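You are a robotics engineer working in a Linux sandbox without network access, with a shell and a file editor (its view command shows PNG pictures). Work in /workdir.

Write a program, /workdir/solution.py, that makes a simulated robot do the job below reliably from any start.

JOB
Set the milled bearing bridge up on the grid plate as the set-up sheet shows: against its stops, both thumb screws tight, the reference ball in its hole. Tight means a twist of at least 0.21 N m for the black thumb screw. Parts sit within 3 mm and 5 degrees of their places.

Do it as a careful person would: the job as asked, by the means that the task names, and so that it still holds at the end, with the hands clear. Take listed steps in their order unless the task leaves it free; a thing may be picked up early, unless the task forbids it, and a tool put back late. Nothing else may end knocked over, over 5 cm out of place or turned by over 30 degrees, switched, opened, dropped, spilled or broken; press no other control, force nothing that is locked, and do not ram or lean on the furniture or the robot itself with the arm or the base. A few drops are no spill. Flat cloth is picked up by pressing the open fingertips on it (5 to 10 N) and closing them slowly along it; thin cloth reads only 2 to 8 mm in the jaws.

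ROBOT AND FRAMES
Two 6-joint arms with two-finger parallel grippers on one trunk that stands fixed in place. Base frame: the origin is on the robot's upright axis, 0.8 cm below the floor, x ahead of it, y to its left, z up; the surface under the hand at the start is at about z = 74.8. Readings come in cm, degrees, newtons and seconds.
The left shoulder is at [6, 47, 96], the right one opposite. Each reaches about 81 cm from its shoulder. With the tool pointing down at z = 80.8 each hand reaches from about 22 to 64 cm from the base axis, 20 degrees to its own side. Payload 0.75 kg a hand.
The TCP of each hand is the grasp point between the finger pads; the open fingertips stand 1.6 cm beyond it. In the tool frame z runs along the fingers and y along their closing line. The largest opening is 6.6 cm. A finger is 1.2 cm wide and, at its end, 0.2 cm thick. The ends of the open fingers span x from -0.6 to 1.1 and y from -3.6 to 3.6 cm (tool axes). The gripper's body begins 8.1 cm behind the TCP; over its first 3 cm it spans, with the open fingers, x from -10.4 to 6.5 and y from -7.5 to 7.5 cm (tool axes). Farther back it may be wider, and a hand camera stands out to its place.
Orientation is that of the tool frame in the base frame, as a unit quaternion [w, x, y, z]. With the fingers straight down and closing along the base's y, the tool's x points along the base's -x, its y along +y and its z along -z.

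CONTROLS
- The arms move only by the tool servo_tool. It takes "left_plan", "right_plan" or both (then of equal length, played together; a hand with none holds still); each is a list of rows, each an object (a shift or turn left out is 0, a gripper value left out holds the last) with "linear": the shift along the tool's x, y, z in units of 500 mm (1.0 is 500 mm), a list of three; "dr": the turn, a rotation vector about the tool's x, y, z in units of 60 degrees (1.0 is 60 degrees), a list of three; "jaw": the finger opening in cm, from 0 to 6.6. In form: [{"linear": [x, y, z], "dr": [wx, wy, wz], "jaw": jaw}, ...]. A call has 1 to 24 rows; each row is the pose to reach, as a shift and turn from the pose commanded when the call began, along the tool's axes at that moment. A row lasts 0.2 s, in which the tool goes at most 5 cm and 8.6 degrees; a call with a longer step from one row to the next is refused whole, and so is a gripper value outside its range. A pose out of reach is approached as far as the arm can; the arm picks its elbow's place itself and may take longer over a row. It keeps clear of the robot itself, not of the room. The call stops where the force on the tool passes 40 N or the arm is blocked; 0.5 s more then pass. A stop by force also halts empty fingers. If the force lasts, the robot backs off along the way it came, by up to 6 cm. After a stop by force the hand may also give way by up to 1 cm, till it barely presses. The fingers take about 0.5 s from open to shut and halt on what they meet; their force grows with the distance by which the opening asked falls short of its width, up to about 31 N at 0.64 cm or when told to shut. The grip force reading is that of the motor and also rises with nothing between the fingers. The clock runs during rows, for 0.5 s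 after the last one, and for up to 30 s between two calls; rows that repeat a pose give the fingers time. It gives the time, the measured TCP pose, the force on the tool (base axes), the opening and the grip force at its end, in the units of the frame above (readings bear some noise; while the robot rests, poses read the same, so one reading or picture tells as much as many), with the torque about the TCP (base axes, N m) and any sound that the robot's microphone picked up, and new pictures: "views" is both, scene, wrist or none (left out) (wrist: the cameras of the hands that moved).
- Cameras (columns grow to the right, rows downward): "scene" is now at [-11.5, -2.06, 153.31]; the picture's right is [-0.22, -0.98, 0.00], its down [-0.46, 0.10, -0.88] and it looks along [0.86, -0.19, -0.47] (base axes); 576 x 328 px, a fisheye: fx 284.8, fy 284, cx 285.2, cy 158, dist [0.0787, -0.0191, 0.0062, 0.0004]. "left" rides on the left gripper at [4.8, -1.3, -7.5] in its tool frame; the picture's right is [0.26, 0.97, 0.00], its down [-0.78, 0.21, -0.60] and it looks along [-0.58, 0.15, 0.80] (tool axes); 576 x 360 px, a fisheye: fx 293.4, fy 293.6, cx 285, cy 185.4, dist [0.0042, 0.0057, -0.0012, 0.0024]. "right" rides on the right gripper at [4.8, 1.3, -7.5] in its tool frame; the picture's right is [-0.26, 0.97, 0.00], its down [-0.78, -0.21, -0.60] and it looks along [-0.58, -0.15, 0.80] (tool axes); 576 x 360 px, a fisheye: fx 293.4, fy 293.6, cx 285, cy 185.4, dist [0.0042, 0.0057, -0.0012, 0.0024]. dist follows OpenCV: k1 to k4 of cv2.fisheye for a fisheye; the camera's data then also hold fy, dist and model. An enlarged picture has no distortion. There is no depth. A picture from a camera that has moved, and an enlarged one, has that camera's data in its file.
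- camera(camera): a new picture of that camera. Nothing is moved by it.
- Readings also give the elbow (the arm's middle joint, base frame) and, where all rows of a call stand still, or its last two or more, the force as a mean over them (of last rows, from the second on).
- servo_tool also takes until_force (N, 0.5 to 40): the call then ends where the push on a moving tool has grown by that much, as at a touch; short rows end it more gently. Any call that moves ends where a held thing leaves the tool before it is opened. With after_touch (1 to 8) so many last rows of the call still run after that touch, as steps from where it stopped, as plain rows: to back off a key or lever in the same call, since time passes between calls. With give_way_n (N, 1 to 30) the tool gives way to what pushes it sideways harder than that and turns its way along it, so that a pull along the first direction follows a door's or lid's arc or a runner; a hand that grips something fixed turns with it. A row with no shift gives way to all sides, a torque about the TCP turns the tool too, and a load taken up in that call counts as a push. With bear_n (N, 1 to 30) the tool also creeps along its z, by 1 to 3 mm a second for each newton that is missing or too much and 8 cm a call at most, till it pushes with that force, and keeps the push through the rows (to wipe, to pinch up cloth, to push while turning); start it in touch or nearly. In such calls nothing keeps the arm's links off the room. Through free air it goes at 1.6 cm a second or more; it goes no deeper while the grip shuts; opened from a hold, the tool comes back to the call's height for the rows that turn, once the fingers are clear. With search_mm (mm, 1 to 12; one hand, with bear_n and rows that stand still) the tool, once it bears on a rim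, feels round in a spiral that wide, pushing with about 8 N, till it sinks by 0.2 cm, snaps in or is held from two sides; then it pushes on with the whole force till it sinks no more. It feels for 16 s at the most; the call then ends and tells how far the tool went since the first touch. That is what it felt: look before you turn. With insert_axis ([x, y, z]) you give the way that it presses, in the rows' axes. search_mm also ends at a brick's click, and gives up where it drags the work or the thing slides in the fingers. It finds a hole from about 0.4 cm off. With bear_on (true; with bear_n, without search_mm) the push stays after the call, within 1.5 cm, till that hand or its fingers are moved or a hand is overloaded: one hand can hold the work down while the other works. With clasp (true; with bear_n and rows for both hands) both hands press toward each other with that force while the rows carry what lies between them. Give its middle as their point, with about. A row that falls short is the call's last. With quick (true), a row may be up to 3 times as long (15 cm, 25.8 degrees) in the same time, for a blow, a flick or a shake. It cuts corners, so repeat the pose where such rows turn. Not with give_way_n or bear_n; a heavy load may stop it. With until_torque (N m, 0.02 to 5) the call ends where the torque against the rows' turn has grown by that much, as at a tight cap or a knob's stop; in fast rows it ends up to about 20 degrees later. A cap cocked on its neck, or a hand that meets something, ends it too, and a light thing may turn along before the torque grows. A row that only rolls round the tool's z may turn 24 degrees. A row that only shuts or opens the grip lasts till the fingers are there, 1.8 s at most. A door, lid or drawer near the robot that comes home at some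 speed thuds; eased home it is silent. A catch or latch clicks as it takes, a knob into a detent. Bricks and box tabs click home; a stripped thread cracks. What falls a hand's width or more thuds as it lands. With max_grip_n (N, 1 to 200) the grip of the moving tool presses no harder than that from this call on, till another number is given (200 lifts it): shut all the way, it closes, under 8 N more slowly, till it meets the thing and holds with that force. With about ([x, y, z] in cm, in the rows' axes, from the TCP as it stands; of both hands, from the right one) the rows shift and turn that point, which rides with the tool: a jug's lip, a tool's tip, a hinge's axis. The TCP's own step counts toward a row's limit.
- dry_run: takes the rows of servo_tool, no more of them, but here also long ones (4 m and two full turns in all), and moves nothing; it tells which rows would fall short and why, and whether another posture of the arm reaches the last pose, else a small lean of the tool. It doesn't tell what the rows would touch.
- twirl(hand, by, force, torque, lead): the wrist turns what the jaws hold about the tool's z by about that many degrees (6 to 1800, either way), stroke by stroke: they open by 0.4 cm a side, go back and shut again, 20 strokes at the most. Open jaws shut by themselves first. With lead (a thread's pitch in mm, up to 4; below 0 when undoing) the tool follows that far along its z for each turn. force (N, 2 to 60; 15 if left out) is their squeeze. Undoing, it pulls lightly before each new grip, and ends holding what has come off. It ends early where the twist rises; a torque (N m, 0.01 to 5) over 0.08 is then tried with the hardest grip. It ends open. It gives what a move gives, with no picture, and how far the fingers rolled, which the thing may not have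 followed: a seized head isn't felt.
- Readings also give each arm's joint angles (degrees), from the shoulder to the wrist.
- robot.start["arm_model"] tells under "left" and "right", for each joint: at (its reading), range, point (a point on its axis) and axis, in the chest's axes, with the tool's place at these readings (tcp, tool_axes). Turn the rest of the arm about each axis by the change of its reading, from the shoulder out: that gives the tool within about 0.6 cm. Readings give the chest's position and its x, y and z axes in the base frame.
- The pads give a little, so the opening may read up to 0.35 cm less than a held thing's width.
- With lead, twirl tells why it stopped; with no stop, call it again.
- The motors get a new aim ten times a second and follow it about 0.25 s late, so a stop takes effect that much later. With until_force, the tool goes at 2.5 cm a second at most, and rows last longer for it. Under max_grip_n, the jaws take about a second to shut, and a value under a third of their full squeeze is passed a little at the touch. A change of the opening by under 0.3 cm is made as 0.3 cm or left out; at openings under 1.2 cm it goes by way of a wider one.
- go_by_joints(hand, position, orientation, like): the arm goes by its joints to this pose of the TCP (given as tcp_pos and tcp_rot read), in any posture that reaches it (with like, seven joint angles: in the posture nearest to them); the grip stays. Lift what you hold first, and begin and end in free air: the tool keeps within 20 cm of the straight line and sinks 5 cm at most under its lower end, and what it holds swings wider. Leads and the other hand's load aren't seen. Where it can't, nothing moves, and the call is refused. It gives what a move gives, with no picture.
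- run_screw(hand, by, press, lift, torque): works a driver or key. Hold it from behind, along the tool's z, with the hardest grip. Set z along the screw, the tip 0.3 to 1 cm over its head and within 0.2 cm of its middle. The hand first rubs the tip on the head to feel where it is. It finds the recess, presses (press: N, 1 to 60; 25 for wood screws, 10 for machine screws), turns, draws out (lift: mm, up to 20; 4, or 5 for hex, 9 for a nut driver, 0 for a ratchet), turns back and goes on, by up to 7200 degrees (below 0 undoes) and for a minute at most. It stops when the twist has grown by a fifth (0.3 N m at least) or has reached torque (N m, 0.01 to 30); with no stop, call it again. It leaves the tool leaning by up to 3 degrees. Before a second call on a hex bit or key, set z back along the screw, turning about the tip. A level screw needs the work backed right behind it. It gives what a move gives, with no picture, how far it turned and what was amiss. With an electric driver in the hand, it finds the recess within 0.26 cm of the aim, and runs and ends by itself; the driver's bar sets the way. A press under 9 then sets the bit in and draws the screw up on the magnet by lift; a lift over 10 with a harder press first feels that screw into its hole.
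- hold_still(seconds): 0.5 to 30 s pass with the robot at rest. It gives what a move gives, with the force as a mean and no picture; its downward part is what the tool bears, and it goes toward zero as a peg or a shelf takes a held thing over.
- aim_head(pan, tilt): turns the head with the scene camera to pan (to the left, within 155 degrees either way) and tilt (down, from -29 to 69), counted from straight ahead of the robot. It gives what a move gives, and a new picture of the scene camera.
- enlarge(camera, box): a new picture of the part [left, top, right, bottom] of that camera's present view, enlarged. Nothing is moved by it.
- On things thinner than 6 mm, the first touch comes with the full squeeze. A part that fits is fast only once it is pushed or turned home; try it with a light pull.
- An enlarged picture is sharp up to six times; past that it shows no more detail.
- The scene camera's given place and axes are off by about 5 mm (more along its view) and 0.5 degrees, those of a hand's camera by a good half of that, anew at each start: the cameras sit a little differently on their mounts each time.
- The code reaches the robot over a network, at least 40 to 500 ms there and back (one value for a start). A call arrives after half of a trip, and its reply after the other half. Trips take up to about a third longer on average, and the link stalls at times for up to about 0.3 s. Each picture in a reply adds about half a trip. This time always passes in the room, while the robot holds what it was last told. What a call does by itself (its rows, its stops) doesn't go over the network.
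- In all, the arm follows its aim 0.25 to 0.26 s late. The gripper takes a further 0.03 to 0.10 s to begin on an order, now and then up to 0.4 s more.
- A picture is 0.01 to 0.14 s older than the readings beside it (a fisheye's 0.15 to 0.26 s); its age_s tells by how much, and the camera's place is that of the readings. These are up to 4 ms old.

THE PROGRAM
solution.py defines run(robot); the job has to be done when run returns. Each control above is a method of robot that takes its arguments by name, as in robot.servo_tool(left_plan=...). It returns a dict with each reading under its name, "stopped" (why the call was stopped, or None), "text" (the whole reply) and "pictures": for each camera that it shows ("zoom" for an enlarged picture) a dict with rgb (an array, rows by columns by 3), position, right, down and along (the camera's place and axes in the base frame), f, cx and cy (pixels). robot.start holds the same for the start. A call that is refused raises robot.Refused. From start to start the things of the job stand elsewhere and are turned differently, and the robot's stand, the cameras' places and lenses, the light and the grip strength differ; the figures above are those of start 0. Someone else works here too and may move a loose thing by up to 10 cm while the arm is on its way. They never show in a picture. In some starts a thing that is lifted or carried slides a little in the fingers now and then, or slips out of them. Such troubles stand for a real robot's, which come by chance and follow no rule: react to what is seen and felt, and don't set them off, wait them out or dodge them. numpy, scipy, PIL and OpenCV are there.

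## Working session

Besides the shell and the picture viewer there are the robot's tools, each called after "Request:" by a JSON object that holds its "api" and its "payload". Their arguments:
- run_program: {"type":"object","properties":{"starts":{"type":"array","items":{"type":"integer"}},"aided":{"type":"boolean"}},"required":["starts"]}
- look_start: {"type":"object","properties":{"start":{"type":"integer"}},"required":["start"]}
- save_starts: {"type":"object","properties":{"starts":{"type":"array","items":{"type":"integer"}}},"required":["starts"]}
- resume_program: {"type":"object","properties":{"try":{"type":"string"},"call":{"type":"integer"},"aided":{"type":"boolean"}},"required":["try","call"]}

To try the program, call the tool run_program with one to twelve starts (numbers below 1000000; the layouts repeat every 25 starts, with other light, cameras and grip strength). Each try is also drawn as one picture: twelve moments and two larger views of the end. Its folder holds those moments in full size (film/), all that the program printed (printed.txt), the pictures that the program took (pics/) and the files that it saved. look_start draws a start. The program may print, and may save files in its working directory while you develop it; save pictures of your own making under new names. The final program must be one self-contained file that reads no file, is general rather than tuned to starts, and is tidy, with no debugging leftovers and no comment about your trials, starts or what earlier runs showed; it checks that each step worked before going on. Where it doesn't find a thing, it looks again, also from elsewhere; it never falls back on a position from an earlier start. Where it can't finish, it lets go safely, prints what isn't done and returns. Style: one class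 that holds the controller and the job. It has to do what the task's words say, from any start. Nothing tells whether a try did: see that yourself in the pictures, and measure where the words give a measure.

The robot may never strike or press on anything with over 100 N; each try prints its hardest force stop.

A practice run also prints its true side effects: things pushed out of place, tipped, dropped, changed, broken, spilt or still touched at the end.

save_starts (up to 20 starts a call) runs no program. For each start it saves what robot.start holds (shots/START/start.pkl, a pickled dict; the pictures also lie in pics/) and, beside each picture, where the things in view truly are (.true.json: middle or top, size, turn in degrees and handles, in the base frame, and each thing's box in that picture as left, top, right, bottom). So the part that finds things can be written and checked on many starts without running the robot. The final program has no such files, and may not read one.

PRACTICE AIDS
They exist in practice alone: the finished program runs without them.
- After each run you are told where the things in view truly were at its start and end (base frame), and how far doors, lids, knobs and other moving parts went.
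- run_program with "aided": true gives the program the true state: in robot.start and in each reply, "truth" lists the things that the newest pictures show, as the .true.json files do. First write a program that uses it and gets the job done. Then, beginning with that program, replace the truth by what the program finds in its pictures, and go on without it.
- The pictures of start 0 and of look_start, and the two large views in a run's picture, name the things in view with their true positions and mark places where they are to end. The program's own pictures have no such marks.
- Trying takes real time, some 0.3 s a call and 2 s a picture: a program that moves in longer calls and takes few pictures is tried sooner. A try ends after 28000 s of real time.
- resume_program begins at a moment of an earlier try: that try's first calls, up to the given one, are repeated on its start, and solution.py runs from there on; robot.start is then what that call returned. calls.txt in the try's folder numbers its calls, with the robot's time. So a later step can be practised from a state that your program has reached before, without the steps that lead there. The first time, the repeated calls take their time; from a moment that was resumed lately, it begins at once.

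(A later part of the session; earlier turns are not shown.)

```bash
cd /workdir && cat dev/src/60_see.py
```

```text
    # ------------------------------------------------------------ looking

    def snap(self, arm):
        shot = picture(self.call("camera", camera=arm.name)["pictures"][arm.name])
        shot.camera, shot.pose, shot.screens = arm.name, self.tool(arm) @ arm.mount, [fingers(arm.gap, self.tool(arm))]
        return shot

    def view(self, arm):
        """The hand camera's present view, without a new picture."""
        return Record(**dict(vars(arm.lens), camera=arm.name, given=arm.told @ arm.told_mount,
                             pose=self.tool(arm) @ arm.mount, screens=[fingers(arm.gap, self.tool(arm))]))

    def zoom(self, view, points, border=8):
        """An enlarged picture of the part of this view that shows the points."""
        spots = pixels(view, points)
        size = np.array(view.rgb.shape[1::-1])
        side = int(np.clip(np.ptp(spots, axis=0).max() + 2 * border, 96, size[1]))
        corner = np.clip((spots.min(0) + spots.max(0) - side) / 2, 0, size - side).astype(int)
        reply = self.call("enlarge", camera=view.camera, box=[*corner.tolist(), *(corner + side).tolist()])
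        shot = picture(reply["pictures"]["zoom"])
        shot.camera, shot.screens = view.camera, view.screens
        shot.pose = view.pose @ frame(R=view.given[:3, :3].T @ shot.given[:3, :3])
        return shot

    def turn_head(self, pan, tilt):
        shot = picture(self.call("aim_head", pan=float(pan), tilt=float(tilt))["pictures"]["scene"])
        shot.camera, shot.pose = "scene", shot.given
        return shot

    def find_plate(self):
        """Finds the grid plate with the head's camera, and a way for the arms to wait that leaves it in view."""
        for (tilt, rest), pan in product(((52, FOLDED), (48, SWUNG_BACK), (44, FOLDED)), (0, -45, 45, -80, 80)):
            if pan == 0:
                self.rest = rest
                for arm in self.arms:
                    arm.parked = False
                    self.park(arm)
            view = self.turn_head(pan, tilt)
            guesses = plate_guesses(view, 76)
            for plate in [T for T in guesses if abs(bearing(T[:3, 3] - view.given[:3, 3]) - pan) < 27][:2]:
                view.pose = inverse(plate) @ view.given
                shot = self.zoom(view, GRID)
                match = search_grid(shot, np.zeros(3), [1.2, 1.8, 0.5], [0.3, 0.3, 3])
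                if match and match.used.sum() >= 36:
                    view.pose = match.pose @ inverse(shot.pose) @ view.pose
                    plate = view.given @ inverse(view.pose)
                    self.scene, self.base = view, inverse(frame(plate[:3, 3], rot("z", bearing(plate[:3, 0]))))
                    self.fences.append(body(shape(box((-40, 18.5), (-61.5, 61.5), (76, 85))), self.base))  # the robot's deck
                    return
        raise RuntimeError("the grid plate was not found")

    def vantage(self, arm, point, swerve, tilt, roll, distance):
        """A pose of the tool from which the hand's camera sees the point, or None."""
        R = pointing(bearing(point - arm.root[:3, 3]) + swerve, tilt) @ rot("z", roll)
        T = frame(point - at(frame(R=R) @ arm.mount, [0, -0.12 * distance, distance]), R)
        T[2, 3] = max(T[2, 3], 11)
        for _ in range(12):
            if comfort(self.joints(arm, T)) > 0 and clearance(self.fences, T, hand_balls(OPEN)) > 1:
                return T
            T[:2, 3] += 1.5 * unit(arm.root[:2, 3] - T[:2, 3])
        return None

    def calibrate(self, arm):
        """Fits the arm's stand, its joints' errors and its camera's seat to all its views of the grid."""
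        q = np.array([view.q for view in arm.views])
        seen = inverse(np.array([view.pose for view in arm.views]))
        floor = np.diag([0.015] * 3 + [0.05] * 3) ** 2
        weights = inverse(np.linalg.cholesky(np.array([view.spread + floor for view in arm.views])))
        doubt = np.r_[0.8, 0.8, 0.8, 0.1, 0.1, 0.6, 1, 1, 1, 3, 3, 3, 0, 0.05, 0.05, 0.2, 0.2, 0, [0.3] * 6]

        def misfit(x):
            stand, arm.offset, arm.flex, seat = (x * doubt).reshape(4, 6)
            arm.root, arm.mount = nudge(stand) @ self.base @ frame(arm.shoulder), arm.told_mount @ nudge(seat)
            return np.r_[(weights @ six(seen @ self.tool(arm, q) @ arm.mount)[..., None]).ravel(), x]

        misfit(least_squares(misfit, np.zeros(24)).x)

    def learn_arm(self, arm):
        """Looks at the empty plate from several sides to learn where this hand truly goes."""
        arm.root = self.base @ frame(arm.shoulder)
        if length(arm.root[:2, 3]) > 92:
            return
        for way in ((0, 10, 0, 24), (35, 12, 0, 25), (-35, 12, 0, 25), (0, 22, 0, 36),
                    (0, 15, 45, 24), (0, 15, -45, 24), (0, 30, 0, 15)):
            T = self.vantage(arm, np.zeros(3), *way)
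            if T is None:
                continue
            self.travel(arm, T, OPEN)
            shot = self.snap(arm)
            doubt = 0.4 if arm.views else 1
            match = search_grid(shot, self.tool(arm)[:3, 3], [0.6 * doubt] * 3, [2.5 * doubt] * 3)
            if match and match.used.sum() >= 18:
                match.q = arm.q
                arm.views.append(match)
                self.calibrate(arm)

    def hands(self):
        return [arm for arm in self.arms if len(arm.views) >= 4]

    def check_grid(self, arm):
        """Corrects the hand's place by the holes that it sees from where it is, and gives that picture."""
        shot = self.snap(arm)
        match = match_grid(shot, *dark_spots(shot), shot.pose, (8, 4, 2))
        if match and match.used.sum() >= 6 and match.error < 0.6:
            doubt = np.diag([0.1] * 3 + [0.2] * 3) ** 2
            pose = shot.pose @ nudge(doubt @ inverse(doubt + 2 * match.spread) @ six(inverse(shot.pose) @ match.pose))
            arm.fix, shot.pose = pose @ inverse(shot.pose) @ arm.fix, pose
        return shot

    def vacant(self, part, pose):
        """Whether no other part of the same kind is known to be at that pose."""
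        return all(length(at(pose, part.shape.middle) - at(other.pose, part.shape.middle)) > 1.2 for other in self.parts
                   if other.kind == part.kind and other.pose is not None and other is not part)

    def look_at(self, arm, part, pose, doubt, pivot, sure=0.42):
        """The pose, near the expected one, in which the hand's camera shows the part; None if it does not."""
        shot = self.zoom(self.view(arm), at(pose, part.shape.skin), 8 + 40 * max(doubt[:3]))
        best = None
        for width in (1, 2.5, 1.5):
            fit = fit_body(body(part.shape, best.pose if width == 1.5 else pose), [shot], width * np.array(doubt),
                           self.bodies(part), pivot)
            if best is None or fit.merit > best.merit + 0.02:
                best = fit
            if best.merit > 0.68:
                break
        return best.pose if best.merit > sure and self.vacant(part, best.pose) else None

    def spot(self, arm, part, doubt):
        """Measures where a part rests."""
        part.last = part.pose
        part.pose = self.look_at(arm, part, part.pose, [doubt, doubt, 0.15, 1.5, 1.5, 3], pivot_of(part))
        if part.pose is None:
            raise RuntimeError(f"the {part.kind} is not where it was expected")

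    def spot_in_hand(self, arm, part):
        """Measures how a part sits in the fingers."""
        pose = self.look_at(arm, part, self.tool(arm) @ part.in_hand, [0.18, 0.08, 0.18, 1.5, 5, 1.5],
                            inverse(part.in_hand) @ frame(TIPS / 2))
        if pose is None:
            raise RuntimeError(f"the {part.kind} is not seen in the fingers")
        part.in_hand = inverse(self.tool(arm)) @ pose

    def hover(self, point, distance, tilts):
        """Brings the nearest hand that can see the point over it, and gives that arm; None if neither can."""
        for arm, tilt in product(sorted(self.hands(), key=lambda arm: length(arm.root[:3, 3] - point)), tilts):
            T = self.vantage(arm, point, 0, tilt, 0, distance)
            if T is not None:
                self.travel(arm, T, OPEN)
                return arm
        return None

    def overview(self, points):
        """An enlarged picture from the head's camera, with the arms out of its way."""
        for arm in self.arms:
            self.park(arm)
        return self.zoom(self.scene, points)

    def survey(self, near):
        """Pictures of the bench, nearest to that place first: from the head's camera, then from the hands'."""
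        def places(us, vs):
            return sorted((np.array([u, v, 0.0]) for u in us for v in vs), key=lambda place: length(place - near))

        for place in places((-27, 0, 27), (-8,)) + places((-36, -12, 12, 36), (-24,)) + places((-50, -14, 14, 50), (-2,)):
            yield self.overview([place])
        for place in [near * [1, 1, 0], *places((-30, -10, 10, 30), (-18, 2))]:
            arm = self.hover(place, 24, (-10, -30, -50))
            if arm:
                yield self.snap(arm)

    def candidates(self, shot, part, count):
        """Poses in which the picture shows a part like this one that is not known yet, the surest first.

        A part that has not been seen so far is looked for in its holder, a lost one in any pose.
        """
        kind, form, lost = part.kind, part.shape, part.last is not None
        heights = {(STORED[kind], STORED[kind])}
        if lost:
            heights |= {(part.goal[2, 3], 0), (PLUGGED.get(kind, 0), 0)}
        stances = [(frame([0, 0, height], rot("z", yaw)), ground)
                   for height, ground in heights for yaw in range(0, 1 if kind in ROUND else 360, 10)]
        if lost:
            for ground in (BENCH, 0, 3.2):
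                stances += [(pose, ground) for pose in rests(kind, ground, 10)]
                stances.append((frame((ground - form.corners[:, 2].min()) * UP), ground))
            stances += [(frame((PLUGGED.get(kind, 1) + 0.7) * UP, rot("z", yaw) @ rot("y", tilt) @ rot("z", -yaw)), 0)
                        for yaw in range(0, 360, 30) for tilt in (10, 22)]

        def wanted(places, ground):
            beside = distance_to([self.fixed[0], *self.fixed[2:]], places * [1, 1, 0] - [0, 0, 1.5])
            return (places[:, 1] < 8.5 + 6 * lost) & ((not lost) | (beside > -1 if ground == BENCH else beside < 1))

        def apart(A, B):
            return length(at(A, form.skin) - at(B, form.skin)).max()

        known = [other for other in self.parts if other.pose is not None]
        doubt = [0.3, 0.3, 0.3, 6, 6, 6] if lost else [0.25, 0.25, 0.05, 0, 0, 5]
        tried, fits = [], []
        for merit, pose, ground in sightings(form, stances, shot, wanted):
            if merit < 0.5 or len(tried) > count + 3:
                break
            if all(apart(pose, other) > 2.5 for other in tried) and distance_to(known, at(pose, form.middle)) > 0.8:
                tried.append(pose)
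                thing = body(form, pose)
                fits.append(fit_body(thing, [shot], doubt, [body(GROUND, frame([0, 0, ground])), *known], pivot_of(thing)))
        return [fit.pose for fit in sorted(fits, key=lambda fit: -fit.merit - 0.25 * fit.shown)
                if fit.merit > 0.57 and (lost or distance_to(self.fixed[:1], at(fit.pose, form.skin)).min() > -0.7)]

    def confirm(self, part, shot):
        """Looks again at a part that was sighted in this picture, and forgets it if it is not there.

        A lost part is measured from close by, and so is the bridge unless the head's camera has shown it.
        Any other part only needs a picture that does not cut it off.
        """
        middle = at(part.pose, part.shape.middle)
        if part.last is not None or part.kind == "bridge" and shot.camera != "scene":
            arm = self.hover(middle, 19, (15, 30, -15, -40))
            part.pose = arm and self.look_at(arm, part, part.pose, [0.3, 0.3, 0.8, 5, 5, 5],
                                             pivot_of(part, shot.pose[:3, :3]), 0.5)
        elif shot.camera == "scene" and not inside(shot, pixels(shot, at(part.pose, part.shape.skin)), 20).all():
            part.pose = None
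            poses = self.candidates(self.overview([middle]), part, 1)
            part.pose = next((pose for pose in poses if self.vacant(part, pose)), None)

    def find(self, parts):
        """Looks for these parts till all are found or there is nowhere left to look from."""
        for shot in self.survey(np.zeros(3) if parts[0].last is None else parts[0].last[:3, 3]):
            for kind in SHAPES:
                missing = [part for part in parts if part.kind == kind and part.pose is None]
                for pose in self.candidates(shot, missing[0], len(missing)) if missing else ():
                    if missing and self.vacant(missing[0], pose):
                        missing[0].pose = pose
                        self.confirm(missing[0], shot)
                        missing = [part for part in missing if part.pose is None]
            if all(part.pose is not None for part in parts):
                return
        for part in parts:
            if part.pose is None and part.last is None:
                part.last = np.eye(4)

    def deck_edges(self, arm):
        """Frames on the bench under the edge of the robot's deck, x outward, where it juts over the work near this arm."""
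        edges = arm.root @ frame(-arm.shoulder) @ np.array(
            [frame([x, arm.side * y, 75], rot("z", arm.side * yaw))
             for x, y, yaw in ((17.9, 53, 0), (17.9, 38, 0), (11, 60.6, 90), (-4, 60.6, 90))])
        return [frame([*edge[:2, 3], BENCH], rot("z", bearing(edge[:3, 0]))) for edge in edges if edge[1, 3] > -32]

    def peek(self, arm, edge):
        """Looks for the bridge under this edge of the deck. Gives its slab's pose or None."""
        T = edge @ frame([7, 0, 9.5], pointing(0, -35))
        if comfort(self.joints(arm, T)) < 0 or clearance(self.bodies(None) + self.fences, T, hand_balls(0)) < 1:
            return None
        self.travel(arm, T, 0)
        shot = self.zoom(self.view(arm), at(edge, [[2, -11, 0], [2, 11, 0]]))
        shot.screens.append(body(DECK, arm.root @ frame(-arm.shoulder)))
        return peeping(shot, edge, [self.fixed[0], *self.fixed[2:]])

    def review(self, part):
        """Measures the bridge on the plate again with the head's camera, and notes how far the hand had it wrong."""
        fit = fit_body(part, [self.overview(GRID)], [0.15, 0.15, 0.03, 1, 1, 2], self.bodies(part), pivot_of(part))
        part.last, part.pose = part.pose, None
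        if fit.merit > 0.4:
            part.pose = fit.pose
            self.drifts.append((at(part.last, part.shape.middle) - at(part.pose, part.shape.middle)) * [1, 1, 0])
```

```bash
cd /workdir && cat dev/src/50_control.py
```

```text
# ---------------------------------------------------------------- the controller and the job

class SetUp:
    """The controller and the job. A step that does not work raises RuntimeError and is tried again."""

    def __init__(self, robot):
        self.robot = robot
        self.arms = [Record(name=name, side=side, root=np.eye(4), offset=np.zeros(6), flex=np.zeros(6), fix=np.eye(4),
                            shoulder=np.add(robot.start["chest position"], robot.start["arm_model"][name]["point"][1]),
                            lens=picture(robot.start["pictures"][name]), views=[],
                            aim=None, jaw=OPEN, wide=OPEN, load=None, parked=False)
                     for name, side in (("left", 1), ("right", -1))]
        self.note(robot.start)
        for arm in self.arms:
            arm.mount = arm.told_mount = inverse(arm.told) @ arm.lens.given
        self.rest = FOLDED              # how an arm waits
        self.base = None                # the robot's base frame
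        self.scene = None               # the head camera's view
        self.drifts = []                # how far the hand had the bridge wrong, each time that it laid it on
        self.fixed = [body(PLATE), body(GROUND, frame([0, 0, BENCH]))]
        self.fences = [body(GROUND, frame([0, 8.5, BENCH], rot("x", 63)))]      # the sheets that stand behind the plate
        self.parts = [Record(kind=kind, shape=SHAPES[kind], grips=grips_for(kind), grip=None, tried=[], twists=[],
                             pose=None, home=None, last=None, in_hand=None, goal=goal, done=False)
                      for kind, _, goal in SHEET]

    # ------------------------------------------------------------ readings

    def call(self, control, **arguments):
        try:
            reply = getattr(self.robot, control)(**arguments)
        except self.robot.Refused as refusal:
            raise RuntimeError(f"{control} was refused: {refusal}") from refusal
        self.note(reply)
        return reply

    def note(self, reply):
        for arm in self.arms:
            if f"{arm.name}_tcp_pos" in reply:
                w, *xyz = reply[f"{arm.name}_tcp_rot"]
                arm.told = frame(reply[f"{arm.name}_tcp_pos"], Rotation.from_quat([*xyz, w]).as_matrix())
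                arm.q = backward(frame(-arm.shoulder) @ arm.told)
                arm.gap = reply[f"{arm.name}_finger_gap"]
                arm.wrench = np.r_[reply[f"{arm.name}_wrist_force"], reply[f"{arm.name}_ft_torque"]]

    def tool(self, arm, q=None):
        """Where the tool truly is when the joints read q."""
        q = arm.q if q is None else q
        return arm.fix @ arm.root @ forward(q + arm.offset + arm.flex * weight_torques(q))

    def joints(self, arm, T):
        """What the joints read when the tool truly is at T."""
        q = backward(inverse(arm.fix @ arm.root) @ T) - arm.offset
        return q - arm.flex * weight_torques(q)

    # ------------------------------------------------------------ moving

    def jump(self, arm, q):
        """Sends the arm to the aim q by an absolute order, so that its aim is known afterwards."""
        T = frame(arm.shoulder) @ forward(q)
        like = np.insert(q * [-arm.side, 1, 1, -arm.side, 1, -arm.side], 2, 0)
        self.call("go_by_joints", hand=arm.name, position=T[:3, 3].tolist(), like=like.tolist(),
                  orientation=np.roll(Rotation.from_matrix(T[:3, :3]).as_quat(), 1).tolist())
        arm.aim = np.array(q, float)

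    def steady(self, arm):
        """Makes the arm's aim known again, which a stop of either arm may have changed."""
        self.jump(arm, arm.q - trailing(weight_torques(arm.q), 0))

    def play(self, arm, rows, **options):
        """Runs rows of joint aims and jaw openings. Tells whether the twist ended them."""
        steps, last = [], arm.aim
        for aim, jaw in rows:
            aim = np.clip(aim, LOWEST_AIM, HIGHEST_AIM)
            step = inverse(forward(last)) @ forward(aim)
            count = int(max(length(step[:3, 3]) / 4.5, length(turn_vector(step[:3, :3])) / 7.5)) + 1
            steps += [(last + (aim - last) * (k + 1) / count, jaw) for k in range(count)]
            last = aim
        arm.parked = False
        for first in range(0, len(steps), 24):
            part = steps[first:first + 24]
            moves = inverse(forward(arm.aim)) @ forward(np.array([aim for aim, _ in part]))
            plan = [{"linear": (T[:3, 3] / 50).tolist(), "dr": (turn_vector(T[:3, :3]) / 60).tolist(), "jaw": float(jaw)}
                    for T, (_, jaw) in zip(moves, part)]
            reply = self.call("servo_tool", **{f"{arm.name}_plan": plan}, **options)
            arm.aim, arm.jaw = part[-1]
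            if reply["stopped"]:
                arm.aim = arm.q
                if "until_torque" not in options:
                    raise RuntimeError(f"the {arm.name} arm was stopped: {reply['stopped']}")
                return True
            if "out of reach" in reply["text"]:
                self.steady(arm)
                return self.play(arm, steps[first + 24:], **options)
        return False

    def aims(self, arm, path):
        weight = BRIDGE_WEIGHT if arm.load and arm.load.kind == "bridge" else 0
        return list(aims_along(arm.q, path) + yielding(np.vstack([arm.q, path]), [0, 0, weight]))

    def drive(self, arm, path, jaw=None):
        self.play(arm, [(aim, arm.jaw if jaw is None else jaw) for aim in self.aims(arm, path)])

    def line(self, arm, *poses, pace=0.6):
        """Joint angles that lead the tool straight from each pose to the next, by about pace cm a row."""
        legs = [between(A, B, pace, 4 * pace) for A, B in zip(poses, poses[1:]) if not np.allclose(A, B)]
        return self.joints(arm, np.concatenate([*legs, poses[-1][None]]))

    def glide(self, arm, *poses, pace=0.6):
        self.drive(arm, self.line(arm, self.tool(arm), *poses, pace=pace))

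    def jaws(self, arm, jaw, **options):
        self.play(arm, [(arm.aim, jaw)] * 2, **options)

    def bodies(self, without):
        return self.fixed + [part for part in self.parts if part.pose is not None and part is not without]

    def travel(self, arm, T, jaw=None):
        """Goes up, across and down to T, no higher than it takes to clear everything."""
        for other in self.arms:
            if other is not arm:
                self.park(other)
        if arm.parked:
            self.steady(arm)
        here, balls = self.tool(arm), hand_balls(max(arm.gap, jaw or 0))
        if arm.load:
            balls = np.vstack([balls, np.pad(at(arm.load.in_hand, arm.load.shape.skin), ((0, 0), (0, 1)))])
        for level in min(here[2, 3], T[2, 3]) + np.arange(0, 16, 1.5):
            A, B = (raised(X, max(level - X[2, 3], 0)) for X in (here, T))
            start, end = self.joints(arm, A), self.joints(arm, B)
            if clearance(self.bodies(None) + self.fences, self.tool(arm, np.linspace(start, end, 40)), balls).min() > 1.3:
                break
        self.drive(arm, np.vstack([self.line(arm, here, A, pace=1.2), sweep(start, end), self.line(arm, B, T, pace=1.2)]), jaw)

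    def settle(self, arm, T, point, slack, height=0.7, way=UP):
        """Comes down to T; where that point of the tool ends beside the way through its place, it tries again."""
        aimed = T
        for attempt in range(6):
            self.glide(arm, raised(aimed, height), aimed, pace=0.5)
            miss = at(T, point) - at(self.tool(arm), point)
            aside = miss - way * miss[2] / way[2]
            if max(abs(T[:3, 1] @ aside) / slack, length(aside) / max(slack, 0.12)) < 1 + attempt / 5:
                break
            aimed = frame(miss / (attempt + 1.7)) @ aimed

    def sink(self, arm, height, push=0.0, short=0.65):
        """Goes on straight down till the TCP is at that height, and presses for a moment with that force."""
        here = self.tool(arm)
        path = self.line(arm, here, raised(here, height - here[2, 3]), pace=0.35)
        aims = self.aims(arm, path)
        if push:
            aims[-1:-1] = [aims[-2] + yielding(path[-1], -push * part * UP) for part in (0.5, 1, 1, 1, 0.3)]
        self.play(arm, [(aim, arm.jaw) for aim in aims])
        if self.tool(arm)[2, 3] > height + short:
            raise RuntimeError(f"the {arm.name} hand did not get down")

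    def dip(self, arm, angle):
        """Lowers the arm by the shoulder alone: joints that stick and slip in turn would make the tool waver."""
        path = arm.q + SHOULDER * angle * np.vstack([eased(4), 1])
        self.play(arm, [(np.where(SHOULDER, aim, arm.aim), arm.jaw) for aim in self.aims(arm, path)])

    def rise(self, arm):
        """Lifts the hand clear, and draws it back as it does so: a stretched arm's friction reads as a great force."""
        here = self.tool(arm)
        if arm.views and here[2, 3] < 13:
            height = 14 - here[2, 3]
            straight = min(5.5 if arm.load and arm.load.kind == "screw" else 2.5, height)
            back = 2 * unit((arm.root - here)[:3, 3] * [1, 1, 0])
            self.glide(arm, raised(here, straight), frame(back + height * UP) @ here, pace=1.0)

    def park(self, arm):
        if not arm.parked:
            self.rise(arm)
            rest = self.rest * [arm.side, 1, 1, 1, 1, 1]
            for q in np.linspace(arm.q, rest, int(abs(rest[0] - arm.q[0]) / 80) + 2)[1:]:
                self.jump(arm, q)
            arm.parked, arm.fix = True, np.eye(4)
```

```bash
cd /workdir && cat dev/src/70_job.py | head -250
```

```text
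    # ------------------------------------------------------------ planning

    def rate(self, arm, part, tools, balls):
        """What each pose of the tool costs: more near a joint's limit or an obstacle, and infinity beyond.

        A wrist that is rolled farther than while the arm was learnt costs too, as the hand is then less true.
        """
        q = self.joints(arm, tools)
        ease = np.minimum(comfort(q), comfort(self.joints(arm, raised(tools, 5))))
        room, reached = np.zeros(ease.shape), ease > STRAIN
        balls = np.broadcast_to(balls, ease.shape + balls.shape[-2:])
        room[reached] = clearance(self.bodies(part) + self.fences, tools[reached], balls[reached])
        effort = np.where(ease > 0, (1 - ease / 14).clip(0), 7 - ease) + (np.abs(q[..., 5]) - 45).clip(0) / 80
        return np.where(room > 0.05, effort + (1.6 - 4 * room).clip(0), np.inf)

    def bench_places(self, part):
        spots = [spot for spot in np.array(list(product((-20, 0, 20), (-16,), (0,))))
                 if all(length((other.pose[:3, 3] - spot)[:2]) > 12 for other in self.parts
                        if other.pose is not None and other is not part)]
        return [frame(spot) @ pose for spot in spots for pose in rests(part.kind, BENCH, 30)]

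    def spare_holes(self, part):
        """Where a part can be plugged in for a while: in the plate's first row, or in an emptied hole of its rack."""
        if part.kind not in PLUGGED:
            return []
        poses = np.array([frame(hole + [0, 0, PLUGGED[part.kind]], rot("z", yaw)) for name, hole in HOLES.items()
                          if name[1] == "1" for yaw in range(0, 1 if part.kind in ROUND else 360, 15)]
                         + [other.home for other in self.parts if other.home is not None
                            and other.kind in RACKED and part.kind in RACKED])
        others = self.bodies(part)[len(self.fixed):]
        return list(poses[distance_to(others, at(poses, part.shape.skin)).min(1) > 0.4])

    def route(self, part):
        """The first leg of the easiest way to the part's goal, with the whole way's cost (infinite if there is none).

        Where no hand can take it there at once, or the present hold keeps failing, it is set down on the way
        and taken again. A clamp may be left swung aside over the bridge, as its screw then pulls it into line.
        """
        def rated(pose, arms, grips):
            tools = alike(part.kind, pose)[:, None] @ np.array([grip.pose for grip in grips])
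            balls = np.array([grip.balls for grip in grips])
            return np.concatenate([self.rate(arm, part, tools, balls).min(0) for arm in arms])

        swings = [0, -15, 15, -25, 25, -35, 35] if part.kind == "clamp" else [0]
        carriers = [arm for arm in self.arms if arm.load is part]
        ways = self.hands(), part.grips
        first = (carriers, [grip_at(inverse(part.in_hand), carriers[0].gap, 0)]) if carriers else ways
        effort = np.array([3 + grip.cost for _, grip in product(*ways)])
        start = 0 if carriers else rated(part.pose, *ways) + effort
        stations, costs, legs = [], [], []
        for more, enough in ((lambda _: part.goal @ frame(R=rot("z", swings)), 8),
                             (self.spare_holes, 22), (self.bench_places, np.inf)):
            for pose in more(part):
                stations.append(pose)
                costs.append(rated(pose, *ways))
                setbacks = sum(np.allclose(pose, place) for place in part.tried)
                legs.append(rated(pose, *first) + 3 * setbacks if carriers else costs[-1])
            to_go = np.full(len(stations), np.inf)
            to_go[:len(swings)] = [5 + abs(swing) / 10 if swing else 0 for swing in swings]
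            for _ in range(3):
                to_go = np.minimum(to_go, (costs + effort + (costs + to_go[:, None]).min(0)).min(1))
            total = start + np.array(legs) + to_go[:, None]
            if total.min() < enough:
                break
        station, way = np.unravel_index(total.argmin(), total.shape)
        arm, grip = list(product(*first))[way]
        return Record(cost=total.min(), part=part, arm=arm, grip=part.grip if carriers else grip, place=stations[station])

    def pinch(self, part):
        """Any arm and grip at all that can lift a part from where it has fallen; None if there are none."""
        turns = np.array([pointing(heading, tilt) @ rot("z", roll) for heading, tilt, roll
                          in product(range(0, 360, 15), (10, 28, 42, 54), range(-80, 81, 20))])
        choices = []
        for arm, piece, along, reach in product(self.hands(), part.shape.solids, (0, -0.4, 0.4), (0.25, 0.8)):
            size, widths = np.ptp(piece.corners, axis=0), np.ptp(turns[:, :, 1] @ at(part.pose, piece.corners).T, axis=1)
            point = piece.middle + along * size * (size == size.max())
            tools = frame(at(part.pose, point), turns) @ frame([0, 0, reach] - TIPS)
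            for k in np.flatnonzero((widths < widths.min() + 0.5) & (comfort(self.joints(arm, tools)) > STRAIN)):
                skew = widths[k] - widths.min()
                grip = grip_at(inverse(part.pose) @ tools[k], widths.min(), 2 * skew + 5 * abs(along) - reach, skew + 0.6)
                if clearance([part], tools[k], grip.balls) > 0.1:
                    choices.append((self.rate(arm, part, tools[[k]], grip.balls)[0] + grip.cost, arm, grip))
        cost, *choice = min(choices, key=lambda entry: entry[0], default=[np.inf])
        return choice if cost < np.inf else None

    def stance(self, arm, part, pose, grip, balls):
        """Of the part's poses that are alike, the one that the hand holds most easily with this grip."""
        poses = alike(part.kind, pose)
        tools = poses @ grip
        twist = np.abs(self.joints(arm, tools)[:, [3, 5]]).sum(1)
        return poses[np.argmin(np.minimum(self.rate(arm, part, tools, balls), 9) + twist / 300)]

    def stroke(self, part):
        """The arm and grip that turn a screw farthest at one go, and the headings that they pass, clockwise."""
        choices = []
        for arm, grip in product(self.hands(), [grip for grip in grips_for(part.kind) if grip.cost < 1.9]):
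            headings = bearing(part.goal[:3, 3] - arm.root[:3, 3]) + np.arange(70, -71, -7)
            cost = self.rate(arm, part, part.goal @ frame(R=rot("z", headings)) @ grip.pose, grip.balls)
            choices += [(cost[first:first + count].max() + grip.cost + 25 / count, arm, grip, headings[first:first + count])
                        for count in range(3, 12) for first in range(len(headings) - count + 1)]
        cost, *choice = min(choices, key=lambda entry: entry[0] + abs(entry[3].mean() - bearing(-entry[1].root[:3, 3])) / 500)
        if cost == np.inf:
            raise RuntimeError("no hand can turn the screw")
        return choice

    def haul(self, arm, pose, edge):
        """The tool's poses that drag the slab by a corner from under this edge to open bench; None if there are none.

        Where the fingertips only just get onto the corner, they draw it out a little, to get on better next time.
        """
        deck, balls = [body(DECK, arm.root @ frame(-arm.shoulder))], hand_balls(0)
        headings = bearing(edge[:3, 0]) + np.arange(-70, 71, 5)
        ways = rot("z", headings)[:, None, :, 0] * np.arange(2, 25, 2)[:, None]
        room = distance_to([self.fixed[0], *self.fixed[2:]], ways[:, :, None] + at(pose, SLAB.skin), 1.5).min(2)
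        ends = pose[:3, 3] + ways
        merit = (distance_to(deck, ends + 5 * UP, 7.5) + 4 * np.minimum.accumulate(room, 1)
                 - (length(ways) + length(ends)) / 15)
        way = ways.reshape(-1, 3)[merit.argmax()]
        corner = SLAB.corners[np.argmax(at(pose, SLAB.corners) @ (edge[:3, 0] + UP))]
        turns = np.array([pointing(heading, tilt) for heading in headings for tilt in range(-42, -19, 2)])
        for inset, share in [(1.4, 1), (1.1, 1)] + [(inset, 0.3) for inset in np.arange(1.4, 0.15, -0.1)]:
            points = at(pose, corner - inset * np.sign(corner) * [1, 1, 0]) + np.linspace(0, share * way, 9)
            tools = frame(points, turns[:, None]) @ frame(-HEEL)
            q = self.joints(arm, tools)
            aims = arm.root @ forward(q - trailing(weight_torques(q), 0))
            spare = np.min([comfort(q) / 20, clearance(self.bodies(None) + self.fences[:1], tools, balls) - 0.6,
                            clearance(deck, aims, balls) - 0.1, clearance(deck, tools, balls)], (0, 2))
            if spare.max() > 0:
                return Record(start=tools[spare.argmax(), 0], end=tools[spare.argmax(), -1], whole=share == 1)
        return None

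    # ------------------------------------------------------------ handling the parts

    def straddle(self, arm, part, grip):
        """Brings the open fingers down round a part, after a close look at it."""
        T, arm.wide = part.pose @ grip.pose, grip.opening
        above = max(at(part.pose, part.shape.corners)[:, 2].max() - at(T, grip.balls[:, :3])[:, 2].min(), 0)
        self.travel(arm, raised(T, above + 1.5), arm.wide)
        self.spot(arm, part, 0.35)
        T = part.pose @ grip.pose
        self.settle(arm, raised(T, above + 0.35), TIPS, 0.06 if arm.wide == OPEN else 0.25)
        self.sink(arm, T[2, 3], short=np.clip(above / 2, 0.3, 0.5))

    def take(self, arm, part, grip):
        """Grips the part and lifts it out. One that leans in its hole is set upright first, as it would jam."""
        arm.fix, part.grip, part.tried = np.eye(4), grip, []
        part.pose = self.stance(arm, part, part.pose, grip.pose, grip.balls)
        self.straddle(arm, part, grip)
        self.jaws(arm, 0)
        pose, part.pose, T = part.pose, None, self.tool(arm)
        if abs(arm.gap + 0.15 - grip.width) > 0.4:
            raise RuntimeError(f"the fingers closed to {arm.gap:.1f} cm on the {part.kind}")
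        arm.load, part.in_hand = part, inverse(T) @ pose
        if 4 < lean(pose) < 33:
            foot = at(pose, -0.8 * UP)
            T = nudge(np.r_[foot, lean(pose) * unit(np.cross(pose[:3, 2], UP))]) @ frame(-foot) @ T
        try:
            self.glide(arm, T, raised(T, 1.5 - part.shape.corners[:, 2].min()), pace=0.4)
        except RuntimeError:
            arm.load = None
            raise

    def release(self, arm, pose):
        """Opens the fingers and lifts them off the part, which stays at that pose."""
        part, arm.load = arm.load, None
        part.pose = pose
        self.jaws(arm, arm.wide)
        self.glide(arm, raised(self.tool(arm), 3.0))

    def carry(self, arm, part, place, offset):
        """Carries the held part to that offset from the place and measures how it sits in the fingers.

        Gives the tool's pose for the part at the place.
        """
        place = self.stance(arm, part, place, inverse(part.in_hand), hand_balls(arm.wide))
        T = frame(offset) @ place @ inverse(part.in_hand)
        behind = 4.5 * unit(T[:3, 2] * [1, 1, 0]) if part.kind == "screw" else np.zeros(3)
        self.travel(arm, frame(-behind) @ T)
        if arm.gap < 0.6:
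            raise RuntimeError(f"the {part.kind} has left the fingers")
        self.check_grid(arm)
        self.spot_in_hand(arm, part)
        T = place @ inverse(part.in_hand)
        if comfort(self.joints(arm, T)) < 2 * STRAIN or clearance(self.bodies(part), T, hand_balls(arm.gap)) < -0.2:
            raise RuntimeError(f"the {part.kind} has slid too far in the fingers")
        return T

    def enter(self, arm, T):
        """Dips the held part's tip into the hole whose rim it meets when the tool is at T."""
        tip, q = at(arm.load.in_hand, arm.load.shape.corners[:, 2].min() * UP), self.joints(arm, T)
        way = at(self.tool(arm, q + SHOULDER), tip) - at(self.tool(arm, q), tip)
        ahead, across = 0.16 * np.cross(T[:3, 1], UP), 0.16 * T[:3, 1]

        def depth():
            return at(T, tip)[2] - at(self.tool(arm), tip)[2]

        for aside in (0, -ahead, across, -across, ahead):
            self.settle(arm, frame(0.5 * way / way[2] - 0.1 * UP + aside) @ T, tip, 0.1, way=way)
            for wanted in (0.55, 0.85):
                self.dip(arm, (depth() - wanted) / way[2])
                if arm.wrench[2] > 4.5:
                    break
                if depth() >= 0.3:
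                    return
        raise RuntimeError(f"the {arm.load.kind} did not enter its hole")

    def put(self, arm, part, place):
        """Brings the held part to the place, sets it in and looks whether it is there."""
        part.tried.append(place)
        final = np.allclose(place, part.goal)
        if final and part.kind == "bridge":
            T = self.carry(arm, part, place, [0.4, -0.4, 3.4])
            self.settle(arm, frame([0.4, -0.4, 2.35]) @ T, part.in_hand[:3, 3], 0.15)
            self.sink(arm, T[2, 3] + 0.5)
            self.lay_against_stops(arm, part)
        elif final and part.kind == "screw":
            place = raised(place, THREAD)
            self.lead_through(arm, self.carry(arm, part, place, 6.2 * UP), self.clamp_of(part))
        elif part.kind in PLUGGED and lean(place) < 1:
            depth = -part.shape.corners[:, 2].min() - PLUGGED[part.kind]
            T = self.carry(arm, part, place, (depth + 1.4) * UP)
            self.enter(arm, raised(T, depth))
            if part.kind not in RACKED:         # the others slide home by their own weight, where a push may jam them
                self.sink(arm, T[2, 3] - 0.1, 3)
        else:
            self.sink(arm, self.carry(arm, part, place, 1.8 * UP)[2, 3] - 0.1, 1)
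        self.release(arm, place)
        self.spot(arm, part, 0.12)
        if final and part.kind == "bridge":
            self.review(part)

    def lay_down(self, arm):
        """Lays the held part on the bench as it sits in the fingers. It has to be looked for afterwards."""
        part, balls = arm.load, hand_balls(arm.wide)
        tools = np.array([frame(place[:3, 3], pointing(heading, tilt)) for place in self.bench_places(part)[::4]
                          for heading in range(0, 360, 20) for tilt in range(-30, 51, 10)])
        tools[:, 2, 3] += BENCH - at(tools @ part.in_hand, part.shape.corners)[..., 2].min(1)
        T = tools[np.argmin(self.rate(arm, part, tools, balls) + at(tools @ part.in_hand, [part.shape.middle])[:, 0, 2])]
        self.travel(arm, raised(T, 2))
        self.sink(arm, T[2, 3], short=2)
        part.last = T @ part.in_hand
        self.release(arm, None)

    def drag(self, arm, start, end):
        """Presses the shut fingertips on the slab and draws them from start to end. Tells whether they stayed on it."""
        back = -unit(start[:3, 2] * [1, 1, 0])
        self.travel(arm, frame(3 * back + 7 * UP) @ start, 0)
        self.glide(arm, frame(2.5 * back + UP) @ start, raised(start, 0.1), pace=0.4)
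        path = self.line(arm, start, end, pace=0.3)
```

```bash
cd /workdir && cat dev/src/70_job.py | tail -n +251; cat dev/e16.py; cat dev/viz.py
```

```text
        self.play(arm, [(aim, 0) for aim in self.aims(arm, path)[1:] + yielding(path, -13 * UP)])
        stayed = self.tool(arm)[2, 3] > end[2, 3] - 0.35
        self.glide(arm, frame(back + 2 * UP) @ end)
        return stayed

    def uncover(self, part):
        """Drags the bridge from under the robot's deck if the fingertips can get at it. Tells whether it came out."""
        part.pose = None
        for arm, edge in [(arm, edge) for arm in self.hands() for edge in self.deck_edges(arm)]:
            arm.fix = np.eye(4)
            for _ in range(3):
                pose = self.peek(arm, edge)
                haul = pose is not None and self.haul(arm, pose, edge)
                if not haul:
                    break
                part.last = haul.end @ inverse(haul.start) @ pose
                if self.drag(arm, haul.start, haul.end) and haul.whole:
                    return True
                edge = edge @ frame([0, at(inverse(edge), haul.start[:3, 3])[1], 0])
        return False

    def lay_against_stops(self, arm, part):
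        """Lays the held bridge on its supports so that it just leans on the pins, which a firm push would tilt."""
        goal = frame(0.7 * np.mean(self.drifts[-2:], 0)) @ part.goal if self.drifts else part.goal
        T = frame([-0.03, 0.04, 0]) @ goal @ inverse(part.in_hand)
        for attempt in range(8):
            self.settle(arm, raised(T, 0.3), part.in_hand[:3, 3], 0.08, 0.5)
            self.sink(arm, T[2, 3], 2)
            if np.abs(stop_gaps(goal, self.tool(arm) @ part.in_hand) + 0.03).max() < 0.07 + 0.01 * attempt:
                return

    def clamp_of(self, screw):
        return min((part for part in self.parts if part.kind == "clamp"),
                   key=lambda part: length(part.goal[:3, 3] - screw.goal[:3, 3]))

    def lead_through(self, arm, T, clamp):
        """Leads the held screw through its clamp, and on to the tool's pose T at the start of the thread."""
        seen = self.look_at(arm, clamp, clamp.pose, [0.12, 0.12, 0.15, 1.5, 1.5, 3], pivot_of(clamp))
        clamp.pose = clamp.pose if seen is None else seen
        aside = at(clamp.pose, [3, 0, 4.2]) - at(clamp.goal, [3, 0, 4.2])
        self.enter(arm, frame(aside + 4.2 * UP) @ T)
        self.sink(arm, T[2, 3] + 2.9)
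        self.glide(arm, raised(T, 2.2), raised(T, 1.5), pace=0.3)
        clamp.pose = clamp.goal
        self.sink(arm, T[2, 3] - 0.1, 2)

    def tighten(self, part):
        """Runs a thumb screw down till it withstands the twist, then pulls it up and tries it twice more.

        Tells whether it took the thread at all.
        """
        arm, grip, headings = self.stroke(part)
        part.pose = frame(part.pose[:3, 3], rot("z", headings[0]))
        self.straddle(arm, part, grip)
        height, advance = part.pose[2, 3], PITCH * np.ptp(headings) / 360

        def arc(heading, jaw, push=0):
            swing = wrap(heading - bearing((self.tool(arm) @ inverse(grip.pose))[:3, 0]))
            turns = rot("z", np.linspace(heading - swing, heading, int(abs(swing) / 7.2) + 2)[1:])
            path = self.joints(arm, frame([*part.goal[:2, 3], height], turns) @ grip.pose)
            return [(aim, jaw) for aim in aims_along(arm.q, path)[1:] + yielding(path, -push * UP)]

        limits, felt = [TWIST, 2 * TWIST, 2 * TWIST] * 2 + [TWIST], [0]
        for count in range(int(1.6 * THREAD / advance) + len(limits)):
            self.play(arm, [(arm.aim, 0)])
            # The twist swells and ebbs while the pads slip over the knurl, so it is then read at every step.
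            stepwise = limits[0] == TWIST and max(felt[-3:]) > TWIST / 2
            for heading in headings[1:] if stepwise else headings[-1:]:
                stopped = self.play(arm, arc(heading, 0, 2 * (count < 3)), until_torque=limits[0])
                part.twists.append(arm.wrench[5])
                friction = min(np.median(part.twists[:15]), 0.12)
                felt.append(limits[0] if stopped else part.twists[-1] - friction)
                if felt[-1] >= TWIST:
                    break
            if stopped:
                self.jaws(arm, arm.wide)
                self.steady(arm)
            if felt[-1] >= TWIST or limits[0] > TWIST:
                limits.pop(0)
            if not limits:
                break
            height = max(height - advance, part.goal[2, 3])
            self.play(arm, [(arm.aim, arm.wide)] + arc(headings[0], arm.wide))
        arm.load = part
        self.release(arm, frame([*part.goal[:2, 3], height]))
        self.spot(arm, part, 0.12)
        proud = part.pose[2, 3] > part.goal[2, 3] + 0.3
        if proud != bool(limits):
            raise RuntimeError("the screw did not come tight on its clamp")
        return not proud

    def recover(self, tries=4):
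        """Brings the hands clear after a setback. What is still held stays in the fingers, unless it is stuck."""
        try:
            for arm in self.arms:
                if arm.load and (arm.gap < 0.6 or tries < 3):
                    arm.load.last, arm.load = self.tool(arm), None
                if not arm.parked:
                    if not arm.load:
                        self.jaws(arm, arm.wide)
                    self.rise(arm)
                    self.steady(arm)
        except RuntimeError:
            if tries == 1:
                raise
            self.recover(tries - 1)

    # ------------------------------------------------------------ the job

    def in_place(self, part):
        off = inverse(part.goal) @ part.pose
        if part.kind == "bridge":
            slack = np.interp(len(self.drifts), (3, 10), (0.17, 0.27))
            return np.abs(stop_gaps(part.goal, part.pose) + 0.03).max() < slack and abs(off[2, 3]) < 0.25 and lean(off) < 2.5
        rise = THREAD + 0.3 if part.kind == "screw" else 0.3
        return (length(off[:2, 3]) < 0.4 and -0.4 < off[2, 3] < rise and lean(off) < 5
                and (part.kind in ROUND or abs(bearing(off[:3, 0])) < 42))

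    def advance(self, spare):
        """Takes one of these like parts a leg nearer to their goal, one that has left its holder first.

        One that has no way there is laid on the open bench. Tells whether anything could be done.
        """
        held = [arm.load for arm in self.arms if arm.load]
        known = [part for part in spare if part.pose is not None]
        strays = [part for part in known if part.pose is not part.home]
        for parts in [held] if held else [strays, known]:
            leg = min(map(self.route, parts), key=lambda leg: leg.cost, default=None)
            if leg and leg.cost < np.inf:
                cost = leg.grip.cost
                leg.grip.cost += 0.7 + 0.4 * cost       # stays if the leg fails, so that another grip is tried next
                if not held:
                    self.take(leg.arm, leg.part, leg.grip)
                self.put(leg.arm, leg.part, leg.place)
                leg.grip.cost = cost
                return True
        if held:
            self.lay_down(leg.arm)
            return True
        for part in strays:
            choice = self.pinch(part)
            if choice:
                self.take(choice[0], part, choice[1])
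                self.lay_down(choice[0])
                return True
            part.last, part.pose = part.pose, None
        return spare[0].kind == "bridge" and self.uncover(spare[0])

    def step(self, kind, goal):
        """Does one step of the sheet, and goes on trying till a part of that kind is seen at the goal."""
        spare = [part for part in self.parts if part.kind == kind and not part.done]
        for part in spare:
            part.goal = goal
        dead_ends, problem = 0, f"the {kind} does not stay in its place"
        for _ in range(24):
            try:
                missing = [part for part in spare if part.pose is None]
                if missing and not any(arm.load for arm in self.arms):
                    self.find(missing)
                for part in spare:
                    if part.pose is not None and self.in_place(part) and (kind != "screw" or self.tighten(part)):
                        part.done = True
                        return
                dead_ends += not self.advance(spare)
            except RuntimeError as trouble:
                problem = trouble
                self.recover()
            if dead_ends > 2:
                raise RuntimeError(f"no {kind} was found that a hand can bring to its place")
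        raise RuntimeError(problem)

    def prepare(self):
        """Finds the plate and the parts, and learns the arms."""
        self.find_plate()
        for arm in self.arms:
            self.learn_arm(arm)
        if not self.hands():
            raise RuntimeError("neither hand's camera found the plate")
        self.find(self.parts)
        for part in self.parts:
            part.home = part.pose
        for kinds in (RACKED, ("clamp",), ("screw",)):
            poses = [part.pose for part in self.parts if part.kind in kinds and part.pose is not None]
            self.fixed += [holder(kinds[0], poses)] if poses else []
        for part in self.parts:
            if part.kind == "bridge" and part.pose is None and self.uncover(part):
                self.find([part])

    def withdraw(self):
        """Lays down what is still held and takes both hands clear."""
        for arm in self.arms:
            if arm.load:
                self.lay_down(arm)
        for arm in self.arms:
            self.park(arm)

    def run(self):
        steps = list(SHEET)
        try:
            self.prepare()
            for kind, _, goal in SHEET:
                self.step(kind, goal)
                steps.pop(0)
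        except RuntimeError as trouble:
            print(f"Stopped: {trouble}.")
        try:
            self.withdraw()
        except RuntimeError as trouble:
            print(f"The hands are not clear: {trouble}.")
        for kind, where, _ in steps:
            print(f"Not done: the {kind} at {where}.")
        if not steps:
            print("The bridge is set up as the sheet shows.")


def run(robot):
    SetUp(robot).run()
_peeping=peeping
def peeping(shot,edge,obstacles):
    t=time.process_time(); pose=_peeping(shot,edge,obstacles); job=JOB[0]; keep('peek',job,shots=[shot],pose=pose,edge=edge)
    say('#%d PEEK'%job.robot.n,'%.0fs'%(time.process_time()-t),None if pose is None else (six(pose)[[0,1,5]],at(inverse(edge)@pose,SLAB.corners)[:,0].max().round(1)),truth(job)); job.peeked=pose; return pose
def truth(job): return [(x['centre'],x['yaw']) for x in job.robot.last.get('truth',[]) if 'bridge' in x['name']]
_drag=SetUp.drag
def drag(s,arm,a,b):
    g=s.glide; D=frame(arm.shoulder)@inverse(arm.root); inset=lambda T:[6.83,2.87,1.2]-np.abs(at(inverse(s.peeked)@T,HEEL))
    say('  DRAG',at(D@a,HEEL),at(D@b,HEEL),'tilt %.0f'%(180-lean(a)),s.joints(arm,a).round(0),'inset',inset(a))
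    def glide(*p,**k):
        if len(p)==2: s.st(arm,'end',s.tool(arm)[:3,3]-b[:3,3]); keep('end',s,shots=[s.snap(arm)]); say(truth(s))
        g(*p,**k)
        if len(p)==3: s.st(arm,'on',inset(s.tool(arm))); keep('on',s,shots=[s.snap(arm)])
    s.glide=glide
    try: return _drag(s,arm,a,b)
    finally: del s.glide
Dev.drag=drag
def run(robot):
    job=Dev(Logged(robot)); JOB.append(job); steps(job,-1); job.withdraw()
import sol, pickle, time, sys
from sol import *
from mont import mont
np.set_printoptions(suppress=True,linewidth=200,precision=3)
def load(run):
    import glob
    D=pickle.load(open(glob.glob(f'/workdir/runs/{run}*/log.pkl')[0] if 'start' not in str(run) else f'/workdir/runs/{run}/log.pkl','rb'))
    return D
def live(shots):
    import copy
    out=[]
    for s in shots:
        s=copy.copy(s); s.rgb=(cv2.imdecode(s.rgb,1) if s.rgb.ndim<3 else s.rgb).astype(np.float32); out.append(s)
    return out
def draw(shot,things,screens=(),k=1.0,gamma=0.7,flip=None,count=260):
    im=(255*(shot.rgb[...,::-1]/255.)**gamma).astype(np.uint8)
    im=cv2.resize(im,None,fx=k,fy=k,interpolation=cv2.INTER_CUBIC)
    for t in things:
        line=trace(t,shot,[s for s in screens if s is not t],count)
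        if len(line.spots)==0: continue
        o,f=edge_offsets(line,2)
        for p,g in zip(line.spots,f&(abs(o)<1.5*(0.4+0.008*line.scale))):
            cv2.circle(im,tuple((((p+.5)*k-.5)*16).astype(int).tolist()),14,(0,255,0) if g else (255,0,255),-1,cv2.LINE_AA,4)
    if flip or (flip is None and shot.camera!='scene'): im=im[::-1,::-1].copy()
    return im
```

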